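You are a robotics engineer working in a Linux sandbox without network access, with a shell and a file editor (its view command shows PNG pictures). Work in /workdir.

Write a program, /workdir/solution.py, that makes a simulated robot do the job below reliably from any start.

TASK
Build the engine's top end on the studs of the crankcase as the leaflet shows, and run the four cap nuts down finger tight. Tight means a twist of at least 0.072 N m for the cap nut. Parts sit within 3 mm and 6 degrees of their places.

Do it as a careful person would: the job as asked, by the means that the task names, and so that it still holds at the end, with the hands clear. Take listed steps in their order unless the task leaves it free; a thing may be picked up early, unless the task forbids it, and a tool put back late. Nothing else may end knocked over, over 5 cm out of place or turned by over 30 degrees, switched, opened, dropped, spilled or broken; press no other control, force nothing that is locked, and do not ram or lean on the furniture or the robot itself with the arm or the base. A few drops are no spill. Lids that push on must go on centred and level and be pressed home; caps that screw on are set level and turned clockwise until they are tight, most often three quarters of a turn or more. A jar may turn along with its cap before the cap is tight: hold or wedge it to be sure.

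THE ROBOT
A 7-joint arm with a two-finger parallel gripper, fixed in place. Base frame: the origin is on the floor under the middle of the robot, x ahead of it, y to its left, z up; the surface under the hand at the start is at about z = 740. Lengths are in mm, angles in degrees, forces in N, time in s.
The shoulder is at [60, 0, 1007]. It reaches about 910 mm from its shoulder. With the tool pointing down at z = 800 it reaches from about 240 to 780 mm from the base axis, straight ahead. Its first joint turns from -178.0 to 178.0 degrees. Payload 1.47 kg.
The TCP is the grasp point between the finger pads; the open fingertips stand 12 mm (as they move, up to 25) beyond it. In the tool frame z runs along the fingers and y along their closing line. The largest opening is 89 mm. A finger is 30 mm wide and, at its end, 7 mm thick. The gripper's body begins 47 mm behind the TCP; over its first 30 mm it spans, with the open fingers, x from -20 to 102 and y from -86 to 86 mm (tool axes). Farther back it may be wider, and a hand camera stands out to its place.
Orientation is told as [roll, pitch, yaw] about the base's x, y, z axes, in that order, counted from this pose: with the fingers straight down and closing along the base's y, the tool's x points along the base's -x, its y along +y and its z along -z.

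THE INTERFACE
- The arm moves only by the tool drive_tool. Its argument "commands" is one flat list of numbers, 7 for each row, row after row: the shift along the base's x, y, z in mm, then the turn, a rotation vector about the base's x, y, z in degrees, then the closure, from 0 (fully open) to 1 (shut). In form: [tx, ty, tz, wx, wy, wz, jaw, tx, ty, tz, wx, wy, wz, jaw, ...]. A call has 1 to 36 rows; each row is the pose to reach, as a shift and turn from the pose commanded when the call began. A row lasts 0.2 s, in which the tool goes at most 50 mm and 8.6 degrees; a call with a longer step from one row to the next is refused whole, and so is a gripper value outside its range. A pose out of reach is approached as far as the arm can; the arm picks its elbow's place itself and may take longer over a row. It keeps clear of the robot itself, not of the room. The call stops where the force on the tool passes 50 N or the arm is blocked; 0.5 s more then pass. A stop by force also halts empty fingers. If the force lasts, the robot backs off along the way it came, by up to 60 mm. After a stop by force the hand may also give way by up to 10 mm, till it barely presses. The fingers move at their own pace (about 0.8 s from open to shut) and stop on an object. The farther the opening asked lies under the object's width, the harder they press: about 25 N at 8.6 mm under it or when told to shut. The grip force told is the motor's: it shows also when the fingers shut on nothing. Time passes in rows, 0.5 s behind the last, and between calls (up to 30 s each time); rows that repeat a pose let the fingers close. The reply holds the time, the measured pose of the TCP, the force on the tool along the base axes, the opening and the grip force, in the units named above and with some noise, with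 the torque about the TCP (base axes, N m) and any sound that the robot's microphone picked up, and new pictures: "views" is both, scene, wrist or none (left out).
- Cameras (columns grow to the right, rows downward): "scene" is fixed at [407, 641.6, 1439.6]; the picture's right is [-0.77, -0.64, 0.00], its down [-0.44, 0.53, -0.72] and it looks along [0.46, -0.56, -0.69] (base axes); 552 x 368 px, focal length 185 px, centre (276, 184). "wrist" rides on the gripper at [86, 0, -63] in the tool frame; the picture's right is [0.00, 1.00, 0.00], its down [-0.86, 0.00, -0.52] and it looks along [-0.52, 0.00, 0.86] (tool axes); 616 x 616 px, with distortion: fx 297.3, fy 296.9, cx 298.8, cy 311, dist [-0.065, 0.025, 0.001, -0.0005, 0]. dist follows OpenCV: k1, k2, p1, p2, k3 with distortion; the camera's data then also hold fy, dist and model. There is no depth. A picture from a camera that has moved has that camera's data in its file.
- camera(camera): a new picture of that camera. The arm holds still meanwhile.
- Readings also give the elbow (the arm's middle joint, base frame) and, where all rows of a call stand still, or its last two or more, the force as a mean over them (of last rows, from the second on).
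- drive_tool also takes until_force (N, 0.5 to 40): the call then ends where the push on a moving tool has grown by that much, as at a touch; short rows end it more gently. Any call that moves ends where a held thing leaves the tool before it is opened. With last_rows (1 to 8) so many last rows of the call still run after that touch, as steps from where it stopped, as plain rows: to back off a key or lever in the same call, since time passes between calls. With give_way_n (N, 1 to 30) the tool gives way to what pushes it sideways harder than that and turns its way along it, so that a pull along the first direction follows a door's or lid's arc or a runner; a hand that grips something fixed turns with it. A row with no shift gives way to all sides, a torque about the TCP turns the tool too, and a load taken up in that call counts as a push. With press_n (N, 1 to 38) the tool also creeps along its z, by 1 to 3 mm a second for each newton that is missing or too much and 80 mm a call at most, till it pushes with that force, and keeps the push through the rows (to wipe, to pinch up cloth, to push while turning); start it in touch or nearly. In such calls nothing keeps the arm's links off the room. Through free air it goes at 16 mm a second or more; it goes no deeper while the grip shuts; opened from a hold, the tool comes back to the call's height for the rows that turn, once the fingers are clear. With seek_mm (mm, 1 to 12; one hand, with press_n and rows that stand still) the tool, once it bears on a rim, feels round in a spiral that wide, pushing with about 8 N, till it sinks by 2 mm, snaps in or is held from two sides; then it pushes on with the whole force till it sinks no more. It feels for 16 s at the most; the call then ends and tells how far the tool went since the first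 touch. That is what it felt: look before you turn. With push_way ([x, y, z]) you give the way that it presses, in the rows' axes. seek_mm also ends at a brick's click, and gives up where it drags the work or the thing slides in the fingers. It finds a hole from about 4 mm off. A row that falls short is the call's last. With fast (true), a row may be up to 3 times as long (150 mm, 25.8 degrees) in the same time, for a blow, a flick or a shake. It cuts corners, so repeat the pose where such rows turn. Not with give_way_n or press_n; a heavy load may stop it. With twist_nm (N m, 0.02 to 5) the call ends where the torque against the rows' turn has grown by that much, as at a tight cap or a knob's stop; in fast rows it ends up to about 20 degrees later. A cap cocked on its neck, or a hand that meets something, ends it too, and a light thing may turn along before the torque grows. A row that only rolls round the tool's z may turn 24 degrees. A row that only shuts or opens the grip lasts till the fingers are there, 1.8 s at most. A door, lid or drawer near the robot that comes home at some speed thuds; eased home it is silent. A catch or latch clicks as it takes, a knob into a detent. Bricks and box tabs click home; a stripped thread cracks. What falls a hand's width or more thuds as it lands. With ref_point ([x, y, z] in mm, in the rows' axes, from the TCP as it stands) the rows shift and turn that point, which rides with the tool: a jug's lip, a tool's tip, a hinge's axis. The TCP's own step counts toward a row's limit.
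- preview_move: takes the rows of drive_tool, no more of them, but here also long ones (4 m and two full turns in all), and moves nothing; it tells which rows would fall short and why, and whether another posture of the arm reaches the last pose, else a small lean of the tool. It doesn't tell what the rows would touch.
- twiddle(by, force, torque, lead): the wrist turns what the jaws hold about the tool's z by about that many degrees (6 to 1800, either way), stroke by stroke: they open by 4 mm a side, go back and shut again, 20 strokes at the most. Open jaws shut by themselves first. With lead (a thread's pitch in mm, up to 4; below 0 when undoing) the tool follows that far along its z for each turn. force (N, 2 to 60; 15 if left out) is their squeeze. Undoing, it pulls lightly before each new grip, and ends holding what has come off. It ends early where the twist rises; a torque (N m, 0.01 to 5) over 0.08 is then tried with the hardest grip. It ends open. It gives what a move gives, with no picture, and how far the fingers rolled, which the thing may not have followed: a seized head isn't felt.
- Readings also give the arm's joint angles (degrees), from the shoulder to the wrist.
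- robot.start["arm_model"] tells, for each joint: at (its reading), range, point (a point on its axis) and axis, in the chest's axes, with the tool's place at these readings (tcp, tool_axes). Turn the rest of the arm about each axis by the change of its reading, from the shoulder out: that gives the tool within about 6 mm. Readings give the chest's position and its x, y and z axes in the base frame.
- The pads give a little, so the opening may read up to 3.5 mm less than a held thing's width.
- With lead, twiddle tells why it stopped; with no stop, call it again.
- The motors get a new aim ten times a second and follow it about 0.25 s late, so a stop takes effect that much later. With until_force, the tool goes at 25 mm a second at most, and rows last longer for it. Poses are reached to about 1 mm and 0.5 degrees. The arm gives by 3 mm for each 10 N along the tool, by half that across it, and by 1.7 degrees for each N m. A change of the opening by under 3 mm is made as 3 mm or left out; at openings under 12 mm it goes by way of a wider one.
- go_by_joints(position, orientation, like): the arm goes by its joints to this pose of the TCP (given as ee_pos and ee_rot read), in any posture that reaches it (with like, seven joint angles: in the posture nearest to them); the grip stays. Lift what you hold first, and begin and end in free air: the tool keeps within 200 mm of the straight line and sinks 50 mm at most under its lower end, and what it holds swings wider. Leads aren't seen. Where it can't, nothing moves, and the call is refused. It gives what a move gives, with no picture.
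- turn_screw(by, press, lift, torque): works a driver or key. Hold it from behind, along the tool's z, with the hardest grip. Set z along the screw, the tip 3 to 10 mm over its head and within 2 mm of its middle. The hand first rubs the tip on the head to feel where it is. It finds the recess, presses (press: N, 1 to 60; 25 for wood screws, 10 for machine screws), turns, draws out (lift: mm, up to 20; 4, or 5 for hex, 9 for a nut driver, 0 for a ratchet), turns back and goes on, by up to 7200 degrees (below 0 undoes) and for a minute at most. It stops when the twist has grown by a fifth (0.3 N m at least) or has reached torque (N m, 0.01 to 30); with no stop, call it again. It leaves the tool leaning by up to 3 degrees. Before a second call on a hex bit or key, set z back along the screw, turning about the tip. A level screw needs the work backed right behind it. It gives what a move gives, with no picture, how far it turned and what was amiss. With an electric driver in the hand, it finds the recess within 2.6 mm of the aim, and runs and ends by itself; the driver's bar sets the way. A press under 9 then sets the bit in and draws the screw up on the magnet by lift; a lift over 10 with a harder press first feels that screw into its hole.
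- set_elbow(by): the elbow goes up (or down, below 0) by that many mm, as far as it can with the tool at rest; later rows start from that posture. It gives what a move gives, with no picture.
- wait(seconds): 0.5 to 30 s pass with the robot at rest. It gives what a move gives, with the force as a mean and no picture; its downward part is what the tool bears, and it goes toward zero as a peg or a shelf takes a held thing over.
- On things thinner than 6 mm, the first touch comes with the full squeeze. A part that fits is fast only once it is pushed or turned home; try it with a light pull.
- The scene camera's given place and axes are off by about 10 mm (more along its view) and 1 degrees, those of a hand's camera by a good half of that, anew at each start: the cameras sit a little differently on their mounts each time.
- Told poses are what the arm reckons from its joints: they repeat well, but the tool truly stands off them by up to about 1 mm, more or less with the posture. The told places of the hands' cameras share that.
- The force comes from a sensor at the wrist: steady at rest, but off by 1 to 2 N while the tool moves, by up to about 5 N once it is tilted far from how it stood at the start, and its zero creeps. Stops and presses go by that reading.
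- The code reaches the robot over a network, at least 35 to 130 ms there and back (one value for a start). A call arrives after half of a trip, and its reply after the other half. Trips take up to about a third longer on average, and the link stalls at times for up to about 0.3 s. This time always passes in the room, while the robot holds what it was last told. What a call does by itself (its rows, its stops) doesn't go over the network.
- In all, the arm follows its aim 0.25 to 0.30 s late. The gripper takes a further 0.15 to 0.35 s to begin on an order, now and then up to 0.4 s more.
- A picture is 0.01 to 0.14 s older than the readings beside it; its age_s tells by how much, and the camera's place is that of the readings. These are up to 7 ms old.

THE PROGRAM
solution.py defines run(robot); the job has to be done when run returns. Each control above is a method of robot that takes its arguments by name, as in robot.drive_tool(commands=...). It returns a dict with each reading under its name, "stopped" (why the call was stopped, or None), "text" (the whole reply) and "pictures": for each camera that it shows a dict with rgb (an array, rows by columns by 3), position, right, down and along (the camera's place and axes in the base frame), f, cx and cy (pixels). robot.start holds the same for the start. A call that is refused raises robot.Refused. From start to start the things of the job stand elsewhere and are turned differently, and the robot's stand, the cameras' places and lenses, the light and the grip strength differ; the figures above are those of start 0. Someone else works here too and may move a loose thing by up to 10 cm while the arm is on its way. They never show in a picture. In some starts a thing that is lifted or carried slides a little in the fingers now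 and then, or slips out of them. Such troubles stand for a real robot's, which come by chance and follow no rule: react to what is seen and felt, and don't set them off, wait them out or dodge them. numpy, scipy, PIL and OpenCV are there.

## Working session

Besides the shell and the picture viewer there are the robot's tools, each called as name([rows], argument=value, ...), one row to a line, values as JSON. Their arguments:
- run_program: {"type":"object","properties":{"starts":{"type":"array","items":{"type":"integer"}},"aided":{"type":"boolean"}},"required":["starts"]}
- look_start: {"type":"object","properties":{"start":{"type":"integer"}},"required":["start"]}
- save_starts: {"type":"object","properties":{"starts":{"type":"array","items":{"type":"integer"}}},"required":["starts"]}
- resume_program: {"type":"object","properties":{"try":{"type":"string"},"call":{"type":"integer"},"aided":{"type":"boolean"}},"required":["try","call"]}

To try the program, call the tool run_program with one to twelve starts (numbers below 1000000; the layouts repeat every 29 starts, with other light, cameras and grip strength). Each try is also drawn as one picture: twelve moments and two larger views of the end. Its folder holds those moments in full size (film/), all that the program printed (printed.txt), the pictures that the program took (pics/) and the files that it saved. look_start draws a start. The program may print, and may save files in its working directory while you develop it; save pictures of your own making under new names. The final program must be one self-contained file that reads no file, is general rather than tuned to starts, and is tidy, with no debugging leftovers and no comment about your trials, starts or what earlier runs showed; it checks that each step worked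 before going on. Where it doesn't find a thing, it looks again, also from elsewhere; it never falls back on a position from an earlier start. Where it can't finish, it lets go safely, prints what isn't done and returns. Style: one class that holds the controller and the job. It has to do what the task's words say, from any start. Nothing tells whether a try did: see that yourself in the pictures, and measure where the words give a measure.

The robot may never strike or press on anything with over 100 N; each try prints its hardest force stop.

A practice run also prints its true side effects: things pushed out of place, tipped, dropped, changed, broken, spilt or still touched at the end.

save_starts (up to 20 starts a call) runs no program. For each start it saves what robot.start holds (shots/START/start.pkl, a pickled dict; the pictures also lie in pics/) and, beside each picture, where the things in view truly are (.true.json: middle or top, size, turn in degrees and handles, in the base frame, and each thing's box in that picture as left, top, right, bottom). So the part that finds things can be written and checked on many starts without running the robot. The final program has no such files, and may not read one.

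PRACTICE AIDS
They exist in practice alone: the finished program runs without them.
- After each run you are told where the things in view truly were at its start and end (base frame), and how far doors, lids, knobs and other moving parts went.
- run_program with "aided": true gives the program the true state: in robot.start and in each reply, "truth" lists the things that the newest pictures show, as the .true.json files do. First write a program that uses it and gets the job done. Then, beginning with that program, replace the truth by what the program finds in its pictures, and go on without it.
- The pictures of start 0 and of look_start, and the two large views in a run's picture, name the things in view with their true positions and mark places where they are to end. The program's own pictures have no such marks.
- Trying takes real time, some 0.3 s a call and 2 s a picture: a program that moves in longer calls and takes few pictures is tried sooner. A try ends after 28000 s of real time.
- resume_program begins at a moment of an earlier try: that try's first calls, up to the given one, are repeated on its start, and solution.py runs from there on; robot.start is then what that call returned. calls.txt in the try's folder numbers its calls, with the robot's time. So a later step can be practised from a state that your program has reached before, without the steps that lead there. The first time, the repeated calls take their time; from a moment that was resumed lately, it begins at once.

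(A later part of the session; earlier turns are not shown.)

```bash
cd /workdir; cat src/60_grasps.py
```

```text
    # ------------------------------------------------------------------ ways to take a thing

    @staticmethod
    def pinch(point, rotation, on_pad, opening, hold, cost, squeeze=0.0, roll=0.0, skew=0.0):
        """A grasp that puts a spot of the pads, given as (x, distance from the tips), at a point.

        A part that is taken with the hand rolled or skewed comes square to the pads as they shut.
        The hand may stay higher by `spare`, and the pads will still cover the point.
        """
        x, depth = on_pad
        askew = spin(skew * UP) @ rotation @ spin((roll, 0, 0))
        down = -askew[2]
        spare = min((depth - 1) / down[2], (13 - x * np.sign(down[0])) / (abs(down[0]) + 1e-6))
        spot = pose((-x, 0, depth + hold / 2 * abs(down[1]) - tip_reach(hold)))
        return Record(tool=pose(point, askew) @ spot, square=pose(point, rotation) @ spot, spare=max(spare, 0.0),
                      opening=opening, hold=hold, widths=(hold, min(hold + 9, FULL_OPEN)), squeeze=squeeze, cost=cost,
                      exact=not (roll or skew))

    def grasps(self, thing):
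        """All the ways to take a thing, with what speaks against each as its cost."""
        if thing.part.tint:
            return self.gasket_grasps(thing)
        if tilted(thing, TOPPLED):
            return self.underside_grasps(thing) if tilted(thing, 130) else self.face_grasps(thing)
        if thing.part in CASTINGS:
            return itertools.chain(self.casting_grasps(thing), self.boss_grasps(thing) if thing.part is COVER else ())
        if thing.part is CAMSHAFT:
            return self.camshaft_grasps(thing)
        if lying(thing.pose):
            return self.lying_grasps(thing)
        if abs(thing.pose[2, 2]) < 0.9:
            return ()
        return itertools.chain(self.standing_grasps(thing), self.corner_grasps(thing) if self.tucked(thing) else ())

    def tucked(self, thing):
        """Whether a small thing is in one of the corners under the crankcase's round ends."""
        return thing.part in (DOWEL, NUT) and bool(self.drum_gap(carry(thing.pose, bulk(thing.part))) < 28)

    def gasket_grasps(self, thing):
        """Grasps across the whole gasket, or across a strip of its rim; the pads' lower corners hold it."""
        frame, (end, flank) = thing.pose, STRIPS[thing.part]
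        strips = ((0, 38.3, end, 10, 3), (90, 37.1, flank, 10, 14), (270, 37.1, flank, 10, 14), (180, 63.1, 7.4, 6, 18))
        for side, lean, depth in itertools.product((0, 180), (0, 20, 35, 39, -20, -35, -45, -52), (4.5, 2.5)):
            on_pad, cost = (15 * np.sign(lean), 0), abs(lean) / 30 + 6 * (4.5 - depth)
            usual = round(bearing(side)[0] * 27 * np.sign(lean)) or -5
            for x in sorted({usual, -27, -13, 0, 13, 27}):
                yield self.pinch(carry(frame, (x, 0, -depth)), frame[:3, :3] @ attitude(side, lean), on_pad, 84, 74,
                                 cost + 10 * (x != usual), 71)
            for way, rim, strip, play, extra in strips if lean else ():
                yield self.pinch(carry(frame, (rim - strip / 2) * bearing(way) - (depth + 0.5) * UP),
                                 frame[:3, :3] @ attitude(side + way + 90, lean), on_pad, strip + play, strip,
                                 cost + extra, strip - 4)

    def casting_grasps(self, thing):
        """Grasps of the cover's body, or of a side wall of the barrel or the head."""
        part, frame = thing.part, thing.pose
        x, y, opening, hold = {BARREL: (0, 33, 37, 26), HEAD: (-6, 32.3, 38, 27), COVER: (-2, 0, 58, 44)}[part]
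        leans = (0, 10, -10, 20, -20) + (30, -30, 38, -40) * (part is COVER or bool(self.on_engine(thing)))
        for side, wall, lean, roll in itertools.product((0, 180), (1, -1), leans, (0, 8, 15) + (22,) * (part is COVER)):
            depth = 17 - 15 * np.sin(np.radians(abs(lean))) - hold / 2 * np.sin(np.radians(roll))
            key = np.clip(depth / 2, 3, 7)
            if y or roll or wall > 0:
                yield self.pinch(carry(frame, (x, wall * y, -key)), frame[:3, :3] @ attitude(side, lean),
                                 (lean / 6, max(depth - key, 2) + abs(lean) / 10), opening, hold,
                                 side / 360 + abs(lean) / 7 + roll / 2.5, roll=roll * wall * (1 if side else -1))

    def slanted_grasps(self, barrel):
        """Grasps of the barrel's wall from low between the studs; they are too weak to carry it by."""
        for side, wall, lean in itertools.product((0, 180), (1, -1), (60, -60, 57, 63)):
            yield self.pinch(carry(barrel.pose, (0, wall * 33.5, -3)), barrel.pose[:3, :3] @ attitude(side, lean),
                             (10 * np.sign(lean), 12), 37, 24, 0)

    def boss_grasps(self, thing):
        """Grasps of one of the cover's bosses, from outside."""
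        for (x, y), way, lean, roll in itertools.product(STUDS, (1, -1), (0, 15, 28), (0, 10, -10)):
            corner = carry(thing.pose, (x, 23.5 * np.sign(y), 30 * np.sin(np.radians(lean)) - 21 if lean else -15))
            yield self.pinch(corner, thing.pose[:3, :3] @ attitude(90 * way * np.sign(y), way * lean), (-15 * way, 0),
                             27, 16, 7 + x / 28 + lean / 7 + abs(roll) / 2.5, roll=roll)

    def face_grasps(self, thing):
        """Grasps of a casting that lies on a side or an end, by its top and bottom faces."""
        part, axis = thing.part, thing.pose[:3, 2]
        for side, lean in itertools.product((0, 180), (0, 15, -15, 30, -30, -45)):
            along = unit(np.cross(axis, UP))
            rotation = np.c_[along, axis, np.cross(along, axis)] @ attitude(side, lean)
            back = -rotation[:, 2] @ thing.pose[:3, :3]
            reach = 22 if part is BARREL else np.max(RIM_BAND @ back) - 13
            yield self.pinch(carry(thing.pose, reach * back - part.height / 2 * UP), rotation, (0, 10),
                             min(part.height + 20, FULL_OPEN), part.height, abs(lean) / 10)

    def underside_grasps(self, thing):
        """Grasps of a casting that lies on its top: by the barrel's spigot, or by the wall of the chain tunnel."""
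        for (point, way, opening, hold), side in itertools.product(UNDERSIDES[thing.part], (0, 180)):
            yield self.pinch(carry(thing.pose, point), thing.pose[:3, :3] @ TOOL_DOWN @ attitude(way + side), (0, 5),
                             opening, hold, 0)

    def camshaft_grasps(self, thing):
        """Grasps end to end, by the lobes, or by the inner bearing."""
        axis = thing.pose[:3, 2]
        level = spin((0, 0, heading(axis))) @ spin((0, angle_between(axis, UP) - 90, 0))
        for side, lean in itertools.product((0, 180), (0, 15, -15, 30, -30, -45)):
            for x, roll in itertools.product((0, 8, -8), (0, 6, -6)):
                yield self.pinch(carry(thing.pose, (0, 0, -1)), level @ attitude(side + 90, lean), (x, 3), FULL_OPEN, 80,
                                 abs(lean) / 10 + abs(x) / 6 + abs(roll) / 3, roll=roll)
            for (along, hold, cost), roll in itertools.product(((9, 21, 4), (-9, 26, 6)), range(-30, 31, 10)):
                for opening in (hold + 10, hold + 6):
                    yield self.pinch(carry(thing.pose, (0, 0, along)), level @ attitude(side, lean, roll), (0, 6), opening,
                                     hold, cost + side / 360 + abs(lean) / 10 + abs(roll) / 7 + (hold + 10 - opening) / 3)

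    def standing_grasps(self, thing):
        """Grasps of a dowel or nut that stands on either end."""
        part, upright = thing.part, thing.pose[2, 2] > 0
        foot = carry(thing.pose, (0, 0, 0 if upright else part.height))
        key, reach, hold = (11.5, 8, 10) if part is DOWEL else (7.5, 4, 13) if upright else (14, 5, 15.5)
        for side, lean, x, roll, play in itertools.product(range(0, 360, 15), (0, 12, -12, 24, -24, 30, -30, 36, -40, -50, -60),
                                                           (0, 6, -6, 11, -11), (0, 12, -12, 24, -24), (13, 7)):
            if x * lean > -150 and (play < 10 or not roll):
                yield self.pinch(foot + key * UP, attitude(side, lean), (x, reach * np.cos(np.radians(lean))),
                                 hold + play + abs(roll) / 6, hold,
                                 abs(lean) / 20 + abs(x) / 15 + abs(roll) / 5 + (13 - play) / 4, roll=roll)

    def corner_grasps(self, thing):
        """Grasps of a standing dowel or nut with no more than a corner of the pads past its axis."""
        part, upright = thing.part, thing.pose[2, 2] > 0
        foot = carry(thing.pose, (0, 0, 0 if upright else part.height))
        key, hold = (11.5, 10) if part is DOWEL else (6.5, 13) if upright else (12, 15.5)
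        corner = heading(self.engine[:3, :2] @ np.sign(carry(inverse(self.engine), foot)[:2]))
        for side, end, lean, roll, past, play in itertools.product(corner + np.arange(-44, 45, 4), (1, -1), range(0, 25, 4),
                                                                   range(-10, 11, 5), (3, 5), (6, 4)):
            grasp = self.pinch(foot + key * UP - past * bearing(side), attitude(side + 90 - 90 * end, end * lean),
                               (-15 * end, 0), hold + play + round(abs(roll) / 10), hold,
                               14 - 1.5 * past - play / 2 + abs(roll) / 4, roll=roll)
            grasp.spare, grasp.exact = 2.5, False
            yield grasp

    def lying_grasps(self, thing):
        """Grasps of a dowel or nut on its side: across its axis, or end to end."""
        part, radius = thing.part, thing.part.profile[0, 1]
        middle, axis = self.middle(part, thing.pose), heading(thing.pose[:3, 2])
        cloud = carry(thing.pose, bulk(part))
        for turn, skew in itertools.product((0, 180, 90, 270), (0, 15, -15, 30, -30, 45, -45)):
            hold = part.height if turn % 180 else 2 * radius
            point = middle if turn % 180 or part is DOWEL else carry(thing.pose, (0, 0, 2))
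            closing = bearing(axis + turn + skew + 90)
            spread = (cloud - point) @ closing
            point = point + closing * (spread.min() + spread.max()) / 2
            for lean, x, roll, play in itertools.product((0, 15, -15, 25, -25, 35, -35, -45, -55), (0, 6, -6, 11, -11),
                                                         (0, 10, -10), (12, 6)):
                if x * lean > -150 and (play < 10 or not roll):
                    yield self.pinch(point, attitude(axis + turn, lean), (x, min(4.0, radius - 1.5)), np.ptp(spread) + play,
                                     hold, abs(lean) / 40 + abs(x) / 15 + abs(roll) / 4 + abs(skew) / 10 + (12 - play) / 4
                                     + turn % 180 / 90, roll=roll, skew=skew)

    def snatches(self, thing):
        """Grasps through the middle of a dowel or nut from any side, however it rests; it may turn as the pads shut."""
        middle = self.middle(thing.part, thing.pose)
        cloud, hold = carry(thing.pose, bulk(thing.part)) - middle, 12 if thing.part is DOWEL else 14
        for side, lean, roll in itertools.product(range(0, 360, 5), (0, 12, -12, 24, -24, 35, -35, -45, -55),
                                                  (0, 12, -12, 24, -24)):
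            rotation = attitude(side, lean, roll)
            spread = cloud @ rotation[:, 1]
            point = middle + rotation[:, 1] * (spread.min() + spread.max()) / 2
            for x, play in itertools.product(range(-12, 13, 2), (10, 4)):
                if x * lean > -150 and (play < 10 or not roll):
                    grasp = self.pinch(point, rotation, (x, 4), round(np.ptp(spread) + play), hold,
                                       abs(lean) / 30 + abs(x) / 10 + abs(roll) / 5 + (np.ptp(spread) - play) / 3)
                    grasp.exact = False
                    yield grasp

    # ------------------------------------------------------------------ choosing a grasp

    def play(self, chart, tool, widths, level):
        """The hand's leeway while its fingers go from one opening to another."""
        return min(self.leeway(chart, tool, width, level) for width in widths)

    def room(self, chart, tool, widths):
        """The highest level of margins that the hand keeps at a pose that is free."""
        return next((level - 1 for level in (1, 2, 3) if self.play(chart, tool, widths, level) < 0), 3)

    def reachable(self, chart, tool, width, load=None):
        """Whether the arm can come straight down to a pose, and get there from above the studs."""
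        joints = self.posture(tool)
        if joints is None or self.barred(tool) or self.leeway(chart, tool, width, 0, joints) < 0:
            return False
        way = self.ascent(tool, joints, CRUISE)
        return len(way) > 1 and not way[1].drawn and way[-1].tool[2, 3] >= self.bench + CRUISE and all(
            self.leeway(chart, step.tool, width, 1, step.joints, load) >= 0 for step in way if step.drawn)

    def fit_in(self, chart, thing, grasp, tucked):
        """Raises a grasp clear of what is under it, and adds to its cost; False if there is no room for it.

        The hand comes to a thing from above, or along its fingers if the thing is tilted or under an overhang.
        """
        widths = grasp.opening, grasp.hold
        lift = max(0.0, 0.5 - self.play(chart, grasp.tool, widths, 0))
        if lift > grasp.spare + 0.5:
            return False
        grasp.tool = shifted(grasp.tool, lift * UP)
        slanting = tucked or tilted(thing, ASKEW)
        grasp.start = grasp.tool @ pose(-SLANT_IN * UP) if slanting else shifted(grasp.tool, 25 * UP)
        grasp.grip = inverse(shifted(grasp.square, lift * UP)) @ thing.pose
        if thing.part is DOWEL and grasp.grip[2, 2] > 0:
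            grasp.grip = grasp.grip @ pose(DOWEL.height * UP, TOOL_DOWN)
        room = self.room(chart, grasp.tool, widths)
        for fineness in (1, 3) if tucked else ():
            clearance = min(self.case_gap(grasp.tool, width, fineness) for width in widths)
            if clearance < 0.4:
                return False
            grasp.cost += 2 * max(2 - clearance, 0)
        grasp.cost += 3 * lift / (grasp.spare + 1) + CRAMPED[room]
        grasp.cost += 4 * sum(np.all(np.less(gap(grasp.tool, tool), (12, 25))) for tool in self.failed)
        return True

    def choose(self, thing, seat, without=()):
        """The best grasp, or None. Its plan leads onto the seat or, if that is better, to a free place on the bench."""
        best = self.best_of(self.grasps(thing), thing, seat, without)
        if best is None and thing.part in (DOWEL, NUT):
            return self.best_of(self.snatches(thing), thing, seat, without)
        return best

    def best_of(self, grasps, thing, seat, without):
        part, chart, sites = thing.part, self.chart([thing, *without]), self.sites(thing)
        tucked = self.tucked(thing)
        under = self.close_chart([thing, self.drums, *without]) if tucked else chart
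        queue = sorted((grasp.cost, rank, grasp, False) for rank, grasp in enumerate(grasps))
        plans, best, tried, floor = {}, None, 0, DETOUR * (1 + thing.relaid) * (seat is None)
        while queue and not (best and (queue[0][0] + floor >= best.cost or tried > 25)):
            _, rank, grasp, fitted = heapq.heappop(queue)
            if not fitted:
                if self.fit_in(under, thing, grasp, tucked):
                    heapq.heappush(queue, (grasp.cost, rank, grasp, True))
                continue
            if (joints := self.posture(grasp.tool)) is None:
                continue
            direct = grasp.exact or part not in (DOWEL, NUT)
            key = (direct, *np.round(grasp.grip[:3, 2:] * (30, 0.7)).flat) if part in (DOWEL, NUT) else rank
            if key not in plans:
                plans[key] = self.plan(chart, thing, seat if direct else None, sites, grasp.grip, grasp.widths)
                tried += best is not None
            if plan := plans[key]:
                grasp.cost, grasp.seats = grasp.cost + self.strain(joints) + plan.cost, plan.seats
                stages = [(under, grasp.tool)] + [(chart, grasp.start)] * tucked
                if (not best or grasp.cost < best.cost) and all(
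                        self.reachable(*stage, grasp.opening, carry(grasp.grip, bulk(part))) for stage in stages):
                    best = grasp
        return best

    def plan(self, chart, thing, seat, sites, grip, widths):
        """What is best done with a thing in this grip, or None; each setting down makes the next one dearer."""
        seating = None if seat is None else self.seating(chart, thing.part, seat, grip, widths)
        detour = DETOUR * (1 + thing.relaid)
        if seating and seating.cost < detour:
            return seating
        parking = self.parking(chart, thing.part, sites, grip, widths)
        if parking:
            parking.cost += detour
        return min(filter(None, (seating, parking)), key=lambda plan: plan.cost, default=None)

    def seating(self, chart, part, seat, grip, widths):
        """The best way to bring a held part down onto its seat: the part's pose there, and how far it must fall."""
        entry, least, best = self.entry_height(part, seat), DOWEL_FALL * (part is DOWEL), None
        if part is NUT and (angle_between(grip[:3, 2], -UP) > 4 or np.hypot(*grip[:2, 3]) > 2.5):
            return None
        if self.by_its_faces(part, grip):
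            return None
        for turn in range(0, 360, 15) if part in (DOWEL, NUT) else (0,):
            target = seat @ flat(0, 0, 0, turn)
            above = shifted(target, entry * UP) @ inverse(grip)
            falls = [max(least, entry - self.play(chart, above, widths, level)) for level in (0, 1)]
            cost = (falls[0] - least) / (4 if part.tint else 12) + min(falls[1] - falls[0], 20) / 30
            if falls[0] > entry - 6 or best and cost >= best.cost:
                continue
            low = shifted(target, falls[0] * UP) @ inverse(grip)
            joints = self.posture(shifted(above, HOVER * UP))
            if joints is not None and (lower := self.posture(low, joints)) is not None:
                cost += abs(joints[6]) / 200 + self.strain(joints) / 2
                if (not best or cost < best.cost) and self.leeway(chart, low, widths[1], 0, lower) > -0.1:
                    best = Record(seats=True, target=target, fall=falls[0], entry=entry, cost=cost)
        return best

    def entry_height(self, part, seat):
        """How far over its seat a part is when it meets the studs' tips."""
        return self.engine[2, 3] + STUD_TIP - carry(seat, bulk(part))[:, 2].min()

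    def sites(self, thing):
        """A few free, level places to set a thing down; for a gasket, the free places on the rack."""
        part, relief = thing.part, self.relief([thing])
        if part.tint:
            places = [rack.pose @ flat(0, y, part.height, yaw) @ pose((12.4, 0, 0))
                      for rack in self.things if rack.part is RACK for y in (-112, 0, 112) for yaw in (0, 180)]
            return [place for place in places if gap(place, thing.pose)[0] > 50
                    and self.lookup(relief, carry(place, bulk(part))).max() < place[2, 3] - part.height + 0.3]
        grid = self.lattice(self.area, *AREA, 4)
        heights = cv2.dilate(relief, disc(2))[::4, ::4] - self.bench
        radius = (np.hypot(*np.ptp(bulk(part), axis=0)[:2]) / 2 if part in CASTINGS else part.height) / 4
        level = heights - cv2.erode(heights, disc(0.6 * radius + 4)) < 1
        free = cv2.dilate(heights, disc(radius + (0 if part in CASTINGS else 5))) < heights + 1
        edge = cv2.distanceTransform(self.bench_top[::4, ::4], cv2.DIST_L2, 5) * 4
        inside = (edge > 4 * radius + 24) & np.all(np.abs(self.cells(grid) - AREA) < SEARCHED - 4 * radius - 20, -1)
        reach = np.linalg.norm((grid - self.shoulder)[..., :2], axis=-1)
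        room = cv2.distanceTransform(np.uint8(heights < 30), cv2.DIST_L2, 5) * 4
        merit = 8 + (np.minimum(room, 130) + np.minimum(edge, 110) - np.maximum(np.abs(reach - 480) - 80, 0)) / 40
        merit += np.minimum(cv2.distanceTransform(np.uint8(level & free), cv2.DIST_L2, 5), 5) / 5
        merit -= np.linalg.norm(grid - thing.pose[:3, 3], axis=-1) / 400
        merit *= level & free & inside & (heights < 14) & (np.abs(reach - 490) < 190)
        return [pose(grid[top] + heights[top] * UP) for top in peaks(merit, 15, 1)[:4]]

    @staticmethod
    def by_its_faces(part, grip):
        """Whether a part is a casting that is held on its side or upside down."""
        return part in CASTINGS and angle_between(grip[:3, 2], -UP) > 75

    def poises(self, part, grip):
        """Costs and turns of the hand for setting a part down; a toppled casting is left to tip over toward upright."""
        axis = TOOL_DOWN @ grip[:3, 2]
        if self.by_its_faces(part, grip):
            turns = [spin((roll, 0, 0)) for roll in (-80, -66, -58, 58, 66, 80)]
            return [(abs(max(angle_between(turn @ axis, UP), 25) - 25) / 5, turn) for turn in turns
                    if angle_between(turn @ axis, UP) < angle_between(axis, UP) - 50]
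        hinge = unit(np.cross(axis, UP) + (0, 1e-6, 0))
        return [(cost, spin(hinge * (angle_between(axis, UP) - tilt))) for tilt, cost in RESTS.get(part, {0: 0}).items()]

    def parking(self, chart, part, sites, grip, widths):
        """The best way to set a held part down: the tool's pose, and the part's pose once it has come to rest."""
        shape, options = np.vstack(HULLS.get(part, [bulk(part)])), []
        for rank, site in enumerate(sites):
            if part.tint:
                options.append((np.linalg.norm(site[:3, 3] - self.shoulder) / 200 - 2, site @ inverse(grip)))
                continue
            for (cost, turn), side in itertools.product(self.poises(part, grip), range(0, 360, 45)):
                tool = pose(rotation=spin(side * UP) @ turn @ TOOL_DOWN)
                cloud = carry(tool @ grip, shape)
                foot = np.r_[(cloud.min(0) + cloud.max(0))[:2] / 2, cloud[:, 2].min()]
                options.append((cost + rank / 3, shifted(tool, site[:3, 3] - foot)))
        ranked = []
        for cost, tool in options:
            drop = max(0.3, -self.play(chart, tool, widths, 1))
            if drop < (20 if part in (DOWEL, NUT) else 5):
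                cost += drop / 8 + 3 * sum(gap(tool, old)[0] < 30 for old in self.failed)
                ranked.append((cost, shifted(tool, drop * UP), drop))
        for cost, tool, drop in sorted(ranked, key=first):
            if self.by_its_faces(part, grip) and not self.at_ease(tool @ pose(-WITHDRAWAL * UP)):
                continue
            if self.reachable(chart, tool, widths[1], carry(grip, bulk(part))) \
                    and (part.tint or not self.strain(self.solve(tool))):
                return Record(seats=False, tool=tool, rest=shifted(tool @ grip, -drop * UP), cost=cost)
        return None
```

```bash
cd /workdir; cat src/70_handling.py; cat src/80_job.py
```

```text
    # ------------------------------------------------------------------ handling

    def grip(self, thing, grasp):
        name = thing.part.name
        self.set_width(grasp.opening)
        path = self.approach(grasp.start)
        self.failed.append(grasp.tool)
        self.lower_by_steps(path)
        if not self.on_engine(thing):
            self.confirm(thing)
        if self.close_in(grasp.tool) > 2.5:
            self.failed += [grasp.tool] * 2
            raise Mishap(f"something is in the fingers' way to the {name}")
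        self.set_width(grasp.squeeze)
        least = max(grasp.hold - 5, 0.7 * grasp.hold, grasp.squeeze + 1.2)
        if not least < self.width < grasp.hold + 7:
            self.set_width(grasp.opening)
            if thing not in self.built:
                self.things.remove(thing)
                self.strayed = thing.part
            raise Mishap(f"the fingers did not get the {name}")
        self.things.remove(thing)
        self.held = Record(thing=thing, grip=grasp.grip, least=least, widths=grasp.widths)

    def take(self, thing, grasp):
        self.grip(thing, grasp)
        self.glide(grasp.start, 5, until_force=20)
        if self.reply["stopped"] or not self.rise():
            self.let_go(thing.pose)
            raise Mishap(f"the {thing.part.name} does not come free")
        self.failed.pop()

    def let_go(self, frame):
        """Opens the fingers and leaves the thing, which is taken to be at that pose."""
        held, self.held = self.held, None
        self.set_width(held.widths[1])
        held.thing.pose = frame
        self.things.append(held.thing)
        if self.by_its_faces(held.thing.part, held.grip):
            self.fallen.add(held.thing.part)
            self.glide(self.aim @ pose(-WITHDRAWAL * UP), 5, until_force=20)
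        self.rise()

    def inspect(self):
        """Measures how the held thing sits in the fingers; of a slim one, too little shows."""
        held, part = self.held, self.held.thing.part
        if part.profile is not None and self.width < 40:
            return
        view, fits = self.snap(), []
        as_taken = self.fit_part([view], part, self.tool @ held.grip, (0.4, 0.3, 0.4, 0.4, 0.7, 0.4), (2, 2), self.tool)[1]
        for start in [np.zeros(3)] + [6 * bearing(angle)[[0, 2, 1]] for angle in range(0, 360, 60)]:
            frame, share = self.fit_part([view], part, self.tool @ shifted(held.grip, start), (3, 1, 3, 3, 5, 4),
                                         (10, 6, 4, 2, 2), self.tool)
            fits.append((share - 0.06 * start.any(), inverse(self.tool) @ frame))
        share, grip = max(fits, key=first)
        if share > 0.45 and (part in CASTINGS or as_taken < 0.33 and gap(grip, held.grip)[0] > 2.5):
            held.grip = grip

    def put_down(self):
        """Sets the held thing down at a free place or, if there is none, where it was taken from."""
        held, thing = self.held, self.held.thing
        plan = self.parking(self.chart(), thing.part, self.sites(thing), held.grip, held.widths)
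        if plan is None and self.on_engine(thing):
            raise Mishap(f"there is no place to set the {thing.part.name} down")
        tool, rest = (plan.tool, plan.rest) if plan else (thing.pose @ inverse(held.grip), thing.pose)
        self.failed.append(tool)
        self.lower_by_steps(self.approach(tool)[:-1])
        if self.close_in(tool) > 12:
            raise Mishap(f"the place for the {thing.part.name} is not free")
        self.failed.pop()
        thing.relaid += 1
        self.let_go(rest)

    def draw_in(self):
        """Brings a heavy load in from the bench's front edge while it is still low."""
        (x, y, _), skyline = carry(inverse(self.area), self.aim[:3, 3]), self.skyline()
        for inward, along in itertools.product((1, 0.6), (0, 0.25)) if y < -60 else ():
            goal = shifted(self.aim, self.area[:3, :3] @ (-along * x, -inward * y, 10))
            if self.at_ease(goal) and self.clears(skyline, goal, self.solve(goal)):
                self.travel(goal)
                return

    def put_on(self, seat):
        """Brings the held part down the studs; False if it sits in the fingers so that this can't be done."""
        held = self.held
        part, chart, taken = held.thing.part, self.chart(), held.grip
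        if plan := self.seating(chart, part, seat, taken, held.widths):
            if part in CASTINGS:
                self.draw_in()
            self.travel(shifted(plan.target @ inverse(taken), (plan.entry + HOVER) * UP))
            self.inspect()
            as_taken = np.all(np.less(gap(taken, held.grip), 3))
            plan = self.seating(chart, part, seat, held.grip, held.widths) or as_taken and plan
        if not plan:
            return False
        goal = plan.target @ inverse(held.grip)
        self.travel(shifted(goal, (plan.entry + HOVER) * UP))
        self.settle(shifted(goal, (plan.entry + 8) * UP), 10)
        if part is NUT:
            self.start_nut(shifted(goal, plan.entry * UP))
            self.run_down(goal[2, 3])
        else:
            self.lower(goal[2, 3] + max(plan.fall + 10, plan.entry - 20), goal[2, 3] + plan.fall)
        self.let_go(seat)
        return True

    def sink(self, height, pace, force=5):
        """Takes the tool straight down to a height; False if it meets something first."""
        way = height - self.aim[2, 3]
        return way > -0.2 or self.glide(shifted(self.aim, way * UP), pace, until_force=force)

    def lower(self, entered, height):
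        """Takes the held part onto the studs and down them; a rigid one that bears on their tips feels its way in."""
        for _ in range(3):
            if self.sink(entered, 2) or self.held.thing.part.tint:
                break
            self.feel()
        if self.tool[2, 3] > entered + 2:
            raise Mishap(f"the {self.held.thing.part.name} does not go onto the studs")
        if any(self.sink(height + 10, 5) for _ in range(3)):
            self.sink(height, 1.5)

    def feel(self):
        self.pause(3, press_n=9, seek_mm=3, push_way=[0, 0, -1])
        self.aim = self.tool
        self.check_hold()

    def start_nut(self, entry):
        """Sets the held nut on its stud's tip."""
        self.glide(shifted(entry, -3.5 * UP), 1, until_force=4)
        if self.tool[2, 3] > entry[2, 3] - 1.2:
            self.feel()
        off = self.tool[:3, 3] - entry[:3, 3]
        if off[2] > -1.2 or np.hypot(*off[:2]) > 2.5:
            raise Mishap("the cap nut does not find its stud")

    def turn_nut(self, by):
        """Turns the nut between the fingers; returns why that stopped, if it did."""
        axis, wrist = self.aim, self.joints[6]
        stopped = self.call("twiddle", by=by, force=15, torque=NUT_TWIST * (1 if by > 0 else 2),
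                            lead=np.sign(by).item())["stopped"]
        self.aim, self.jaw = self.tool, 1 - self.width / FULL_OPEN if self.width > 17 else 1.0
        if not stopped:
            self.glide(self.aim @ flat(0, 0, 0, (wrist - self.joints[6]) / 2), 15)
            self.settle(shifted(axis, (self.tool[2, 3] - axis[2, 3]) * UP), 15)
        return stopped

    def run_down(self, height):
        """Turns the nut until it is tight, with the tool at about that height.

        A nut that binds high up is undone, and one that doesn't take is lifted off.
        """
        start = self.tool[2, 3]
        for _ in range(7):
            stopped = self.turn_nut(720)
            if self.tool[2, 3] < height - 4 or stopped and self.tool[2, 3] > height + 3.5:
                break
            if stopped and self.tight(stopped):
                return
        self.turn_nut(-min(1800, 360 * (start - self.tool[2, 3] + 1)))
        self.set_width(0)
        self.check_hold()
        raise Mishap("the cap nut does not run down")

    def tighten(self, nut, seat):
        """Turns a nut that is on its stud until it is tight."""
        chart = self.chart([nut])
        grasps = [grasp for grasp in self.standing_grasps(nut) if grasp.cost == 0
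                  and self.fit_in(chart, nut, grasp, False) and self.reachable(chart, grasp.tool, grasp.opening)]
        if not grasps:
            raise Mishap("a cap nut can't be got at")
        grasp = min(grasps, key=lambda grasp: grasp.cost + abs(self.solve(grasp.tool)[6]) / 200)
        self.grip(nut, grasp)
        self.failed.pop()
        self.run_down(grasp.tool[2, 3] + seat[2, 3] - nut.pose[2, 3])
        self.let_go(seat)

    @staticmethod
    def tight(stopped):
        twist = re.search(r"([\d.]+) N m", stopped)
        return "torque asked for" in stopped or bool(twist) and float(twist[1]) > 0.8 * NUT_TWIST

    # ------------------------------------------------------------------ the job

    def loose(self):
        return [thing for thing in self.things if thing not in self.built and thing.part not in FIXTURES]

    def select(self, part, seat):
        """The thing of a kind that is easiest to bring to a seat; first of all one that is on the engine."""
        things = [thing for thing in self.loose() if thing.part is part]
        if not things:
            raise Mishap(f"no {part.name} is in sight")

        def trouble(thing):
            grasp = self.choose(thing, seat)
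            return not self.on_engine(thing), grasp.cost - 3 * thing.relaid if grasp else np.inf

        return min(things, key=trouble) if len(things) > 1 else things[0]

    def riders(self, thing):
        """The loose things that lie on a gasket."""
        def rides(other):
            cloud = carry(inverse(thing.pose) @ other.pose, bulk(other.part))
            over = (np.abs(cloud[:, 0] + 12.4) < 53) & (np.abs(cloud[:, 1]) < 39)
            return other.part.profile is not None and over.any() and cloud[:, 2].mean() > -1

        return [other for other in self.loose() if thing.part.tint and rides(other)]

    def hindrance(self, thing, seat, spared):
        """The loose thing that keeps the hand from another, if there is one."""
        near = sorted((other for other in self.loose() if other not in spared and gap(thing.pose, other.pose)[0] < 200),
                      key=lambda other: gap(thing.pose, other.pose)[0])
        if near and self.choose(thing, seat, near):
            return next(other for count, other in enumerate(near, 1) if self.choose(thing, seat, near[:count]))
        return None

    def move(self, thing, seat=None, spared=()):
        """One move toward bringing a thing onto a seat or, with none, to a free place. True if it was put on the seat."""
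        if not self.stays_put(thing):
            self.locate(thing)
        riders, spared = self.riders(thing), (thing, *spared)
        grasp = None if riders else self.choose(thing, seat)
        if self.tucked(thing) and not (grasp and grasp.cost < AWKWARD) and (plan := self.rolling(thing)):
            self.roll_out(thing, *plan)
        elif grasp:
            self.take(thing, grasp)
            if grasp.seats and self.put_on(seat):
                return True
            self.put_down()
        elif other := riders[0] if riders else self.hindrance(thing, seat, spared):
            self.move(other, None, spared)
        else:
            self.drag(thing)
        return False

    def shut_in(self, thing):
        """Whether the stack will make a thing hard to get at by the time that it is needed."""
        if self.tucked(thing):
            return True
        turn = max(index for index, (part, _) in enumerate(STACK) if part is thing.part)
        stack = [Record(part=part, pose=self.engine @ seat) for part, seat in STACK[:turn] if part in CASTINGS]
        if not stack or thing.relaid or gap(thing.pose, self.engine)[0] > 400:
            return False
        present, costs = self.things, []
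        for standing in ([], stack):
            self.things = [other for other in present if other.part in FIXTURES] + standing
            grasp = self.choose(thing, None if thing.part.profile is not None else self.engine @ STACK[turn][1])
            costs.append(grasp.cost if grasp else np.inf)
        self.things = present
        return costs[1] >= costs[0] + 3

    def tidy(self):
        """Moves a thing that would be shut in; True if there is none."""
        thing = next(filter(self.shut_in, self.loose()), None)
        if thing:
            self.move(thing)
        return thing is None

    def missing(self, part):
        return sum(kind is part for kind, _ in STACK) - sum(thing.part is part for thing in self.things)

    def advance(self, part, seat):
        """Moves one thing: a part onto its seat, or what must be moved first. True once the part sits."""
        if self.strayed is part and self.missing(part) and (frame := self.examine(part, seat)) is not None:
            self.things.append(Record(part=part, pose=frame, score=1.0, relaid=0))
        self.strayed = None
        thing = self.select(part, seat)
        if part is NUT and np.linalg.norm(thing.pose[:2, 3] - seat[:2, 3]) < 3 and self.on_engine(thing):
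            self.tighten(thing, seat)
        elif not self.sits(thing, seat):
            stuck = part.profile is None and self.on_engine(thing)
            if not (stuck and self.coax(thing, seat) or self.move(thing, seat)):
                return False
        frame = self.examine(part, seat)
        if frame is None:
            self.things.remove(thing)
            self.strayed = part
            raise Mishap(f"the {part.name} is not seen on its seat")
        thing.pose = frame
        if not self.sits(thing, seat):
            print(f"the {part.name} has stuck over its seat; trying again")
            return False
        thing.pose = seat
        self.built.append(thing)
        return True

    def free_hand(self):
        if self.held and not self.glide(shifted(self.aim, 12 * UP), 3, until_force=20):
            self.let_go(self.tool @ self.held.grip)
        self.rise()
        if self.held:
            self.put_down()

    def recover(self):
        """Gets the hand free and empty, and looks everything over again."""
        self.free_hand()
        views = self.scan()
        self.take_stock(views)
        if any(self.missing(part) for part, _ in STACK):
            self.take_stock(views + self.scan_engine())
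        needed = STACK[len(self.built)][0]
        known = [thing for thing in self.loose() if thing.part is needed]
        if all(map(self.doubts, known)):
            found = max(self.search_flanks(needed, views), key=lambda thing: thing.score, default=None)
            if found and all(found.score > thing.score for thing in known):
                self.things = [thing for thing in self.things if thing not in known] + [found]

    def persist(self, step, remedy, tries):
        """Repeats a step until it returns True, with the remedy after each mishap."""
        upset = None
        for _ in range(tries):
            try:
                if upset:
                    remedy()
                upset = None
                if step():
                    return
            except SETBACKS as mishap:
                upset = mishap
                print(f"{mishap}; trying again")
        raise Mishap(str(upset or "the part does not come to sit"))

    def install(self, part, seat):
        self.unreached.clear()
        self.persist(lambda: self.advance(part, seat), self.recover, 14)

    def recheck_nuts(self):
        """Goes over the nuts once more, as each may have been eased by those that came after it."""
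        for nut in self.built[-4:]:
            seat = nut.pose
            self.persist(lambda: self.tighten(nut, seat) or True, self.free_hand, 3)

    def work(self):
        try:
            self.persist(self.survey, lambda: None, 3)
            try:
                self.persist(self.tidy, self.recover, 14)
            except Mishap:
                self.recover()
            for part, seat in STACK:
                self.install(part, self.engine @ seat)
            self.recheck_nuts()
            print("The top end is built and its four cap nuts are tight.")
        except Exception as trouble:
            left = ", ".join(part.name for part, _ in STACK[len(self.built):])
            print(f"Stopped: {trouble}. " + (f"Not fitted: {left}." if left else "The cap nuts are not all checked."))
            if self.engine is not None:
                self.withdraw()

    def withdraw(self):
        """Leaves the hand empty and clear; a thing that has no better place is set down right under it."""
        with contextlib.suppress(*SETBACKS):
            self.free_hand()
        with contextlib.suppress(*SETBACKS):
            if self.held:
                self.sink(self.bench + 20, 5)
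                self.let_go(self.tool @ self.held.grip)


def run(robot):
    cv2.setNumThreads(1)
    TopEndBuilder(robot).work()
```

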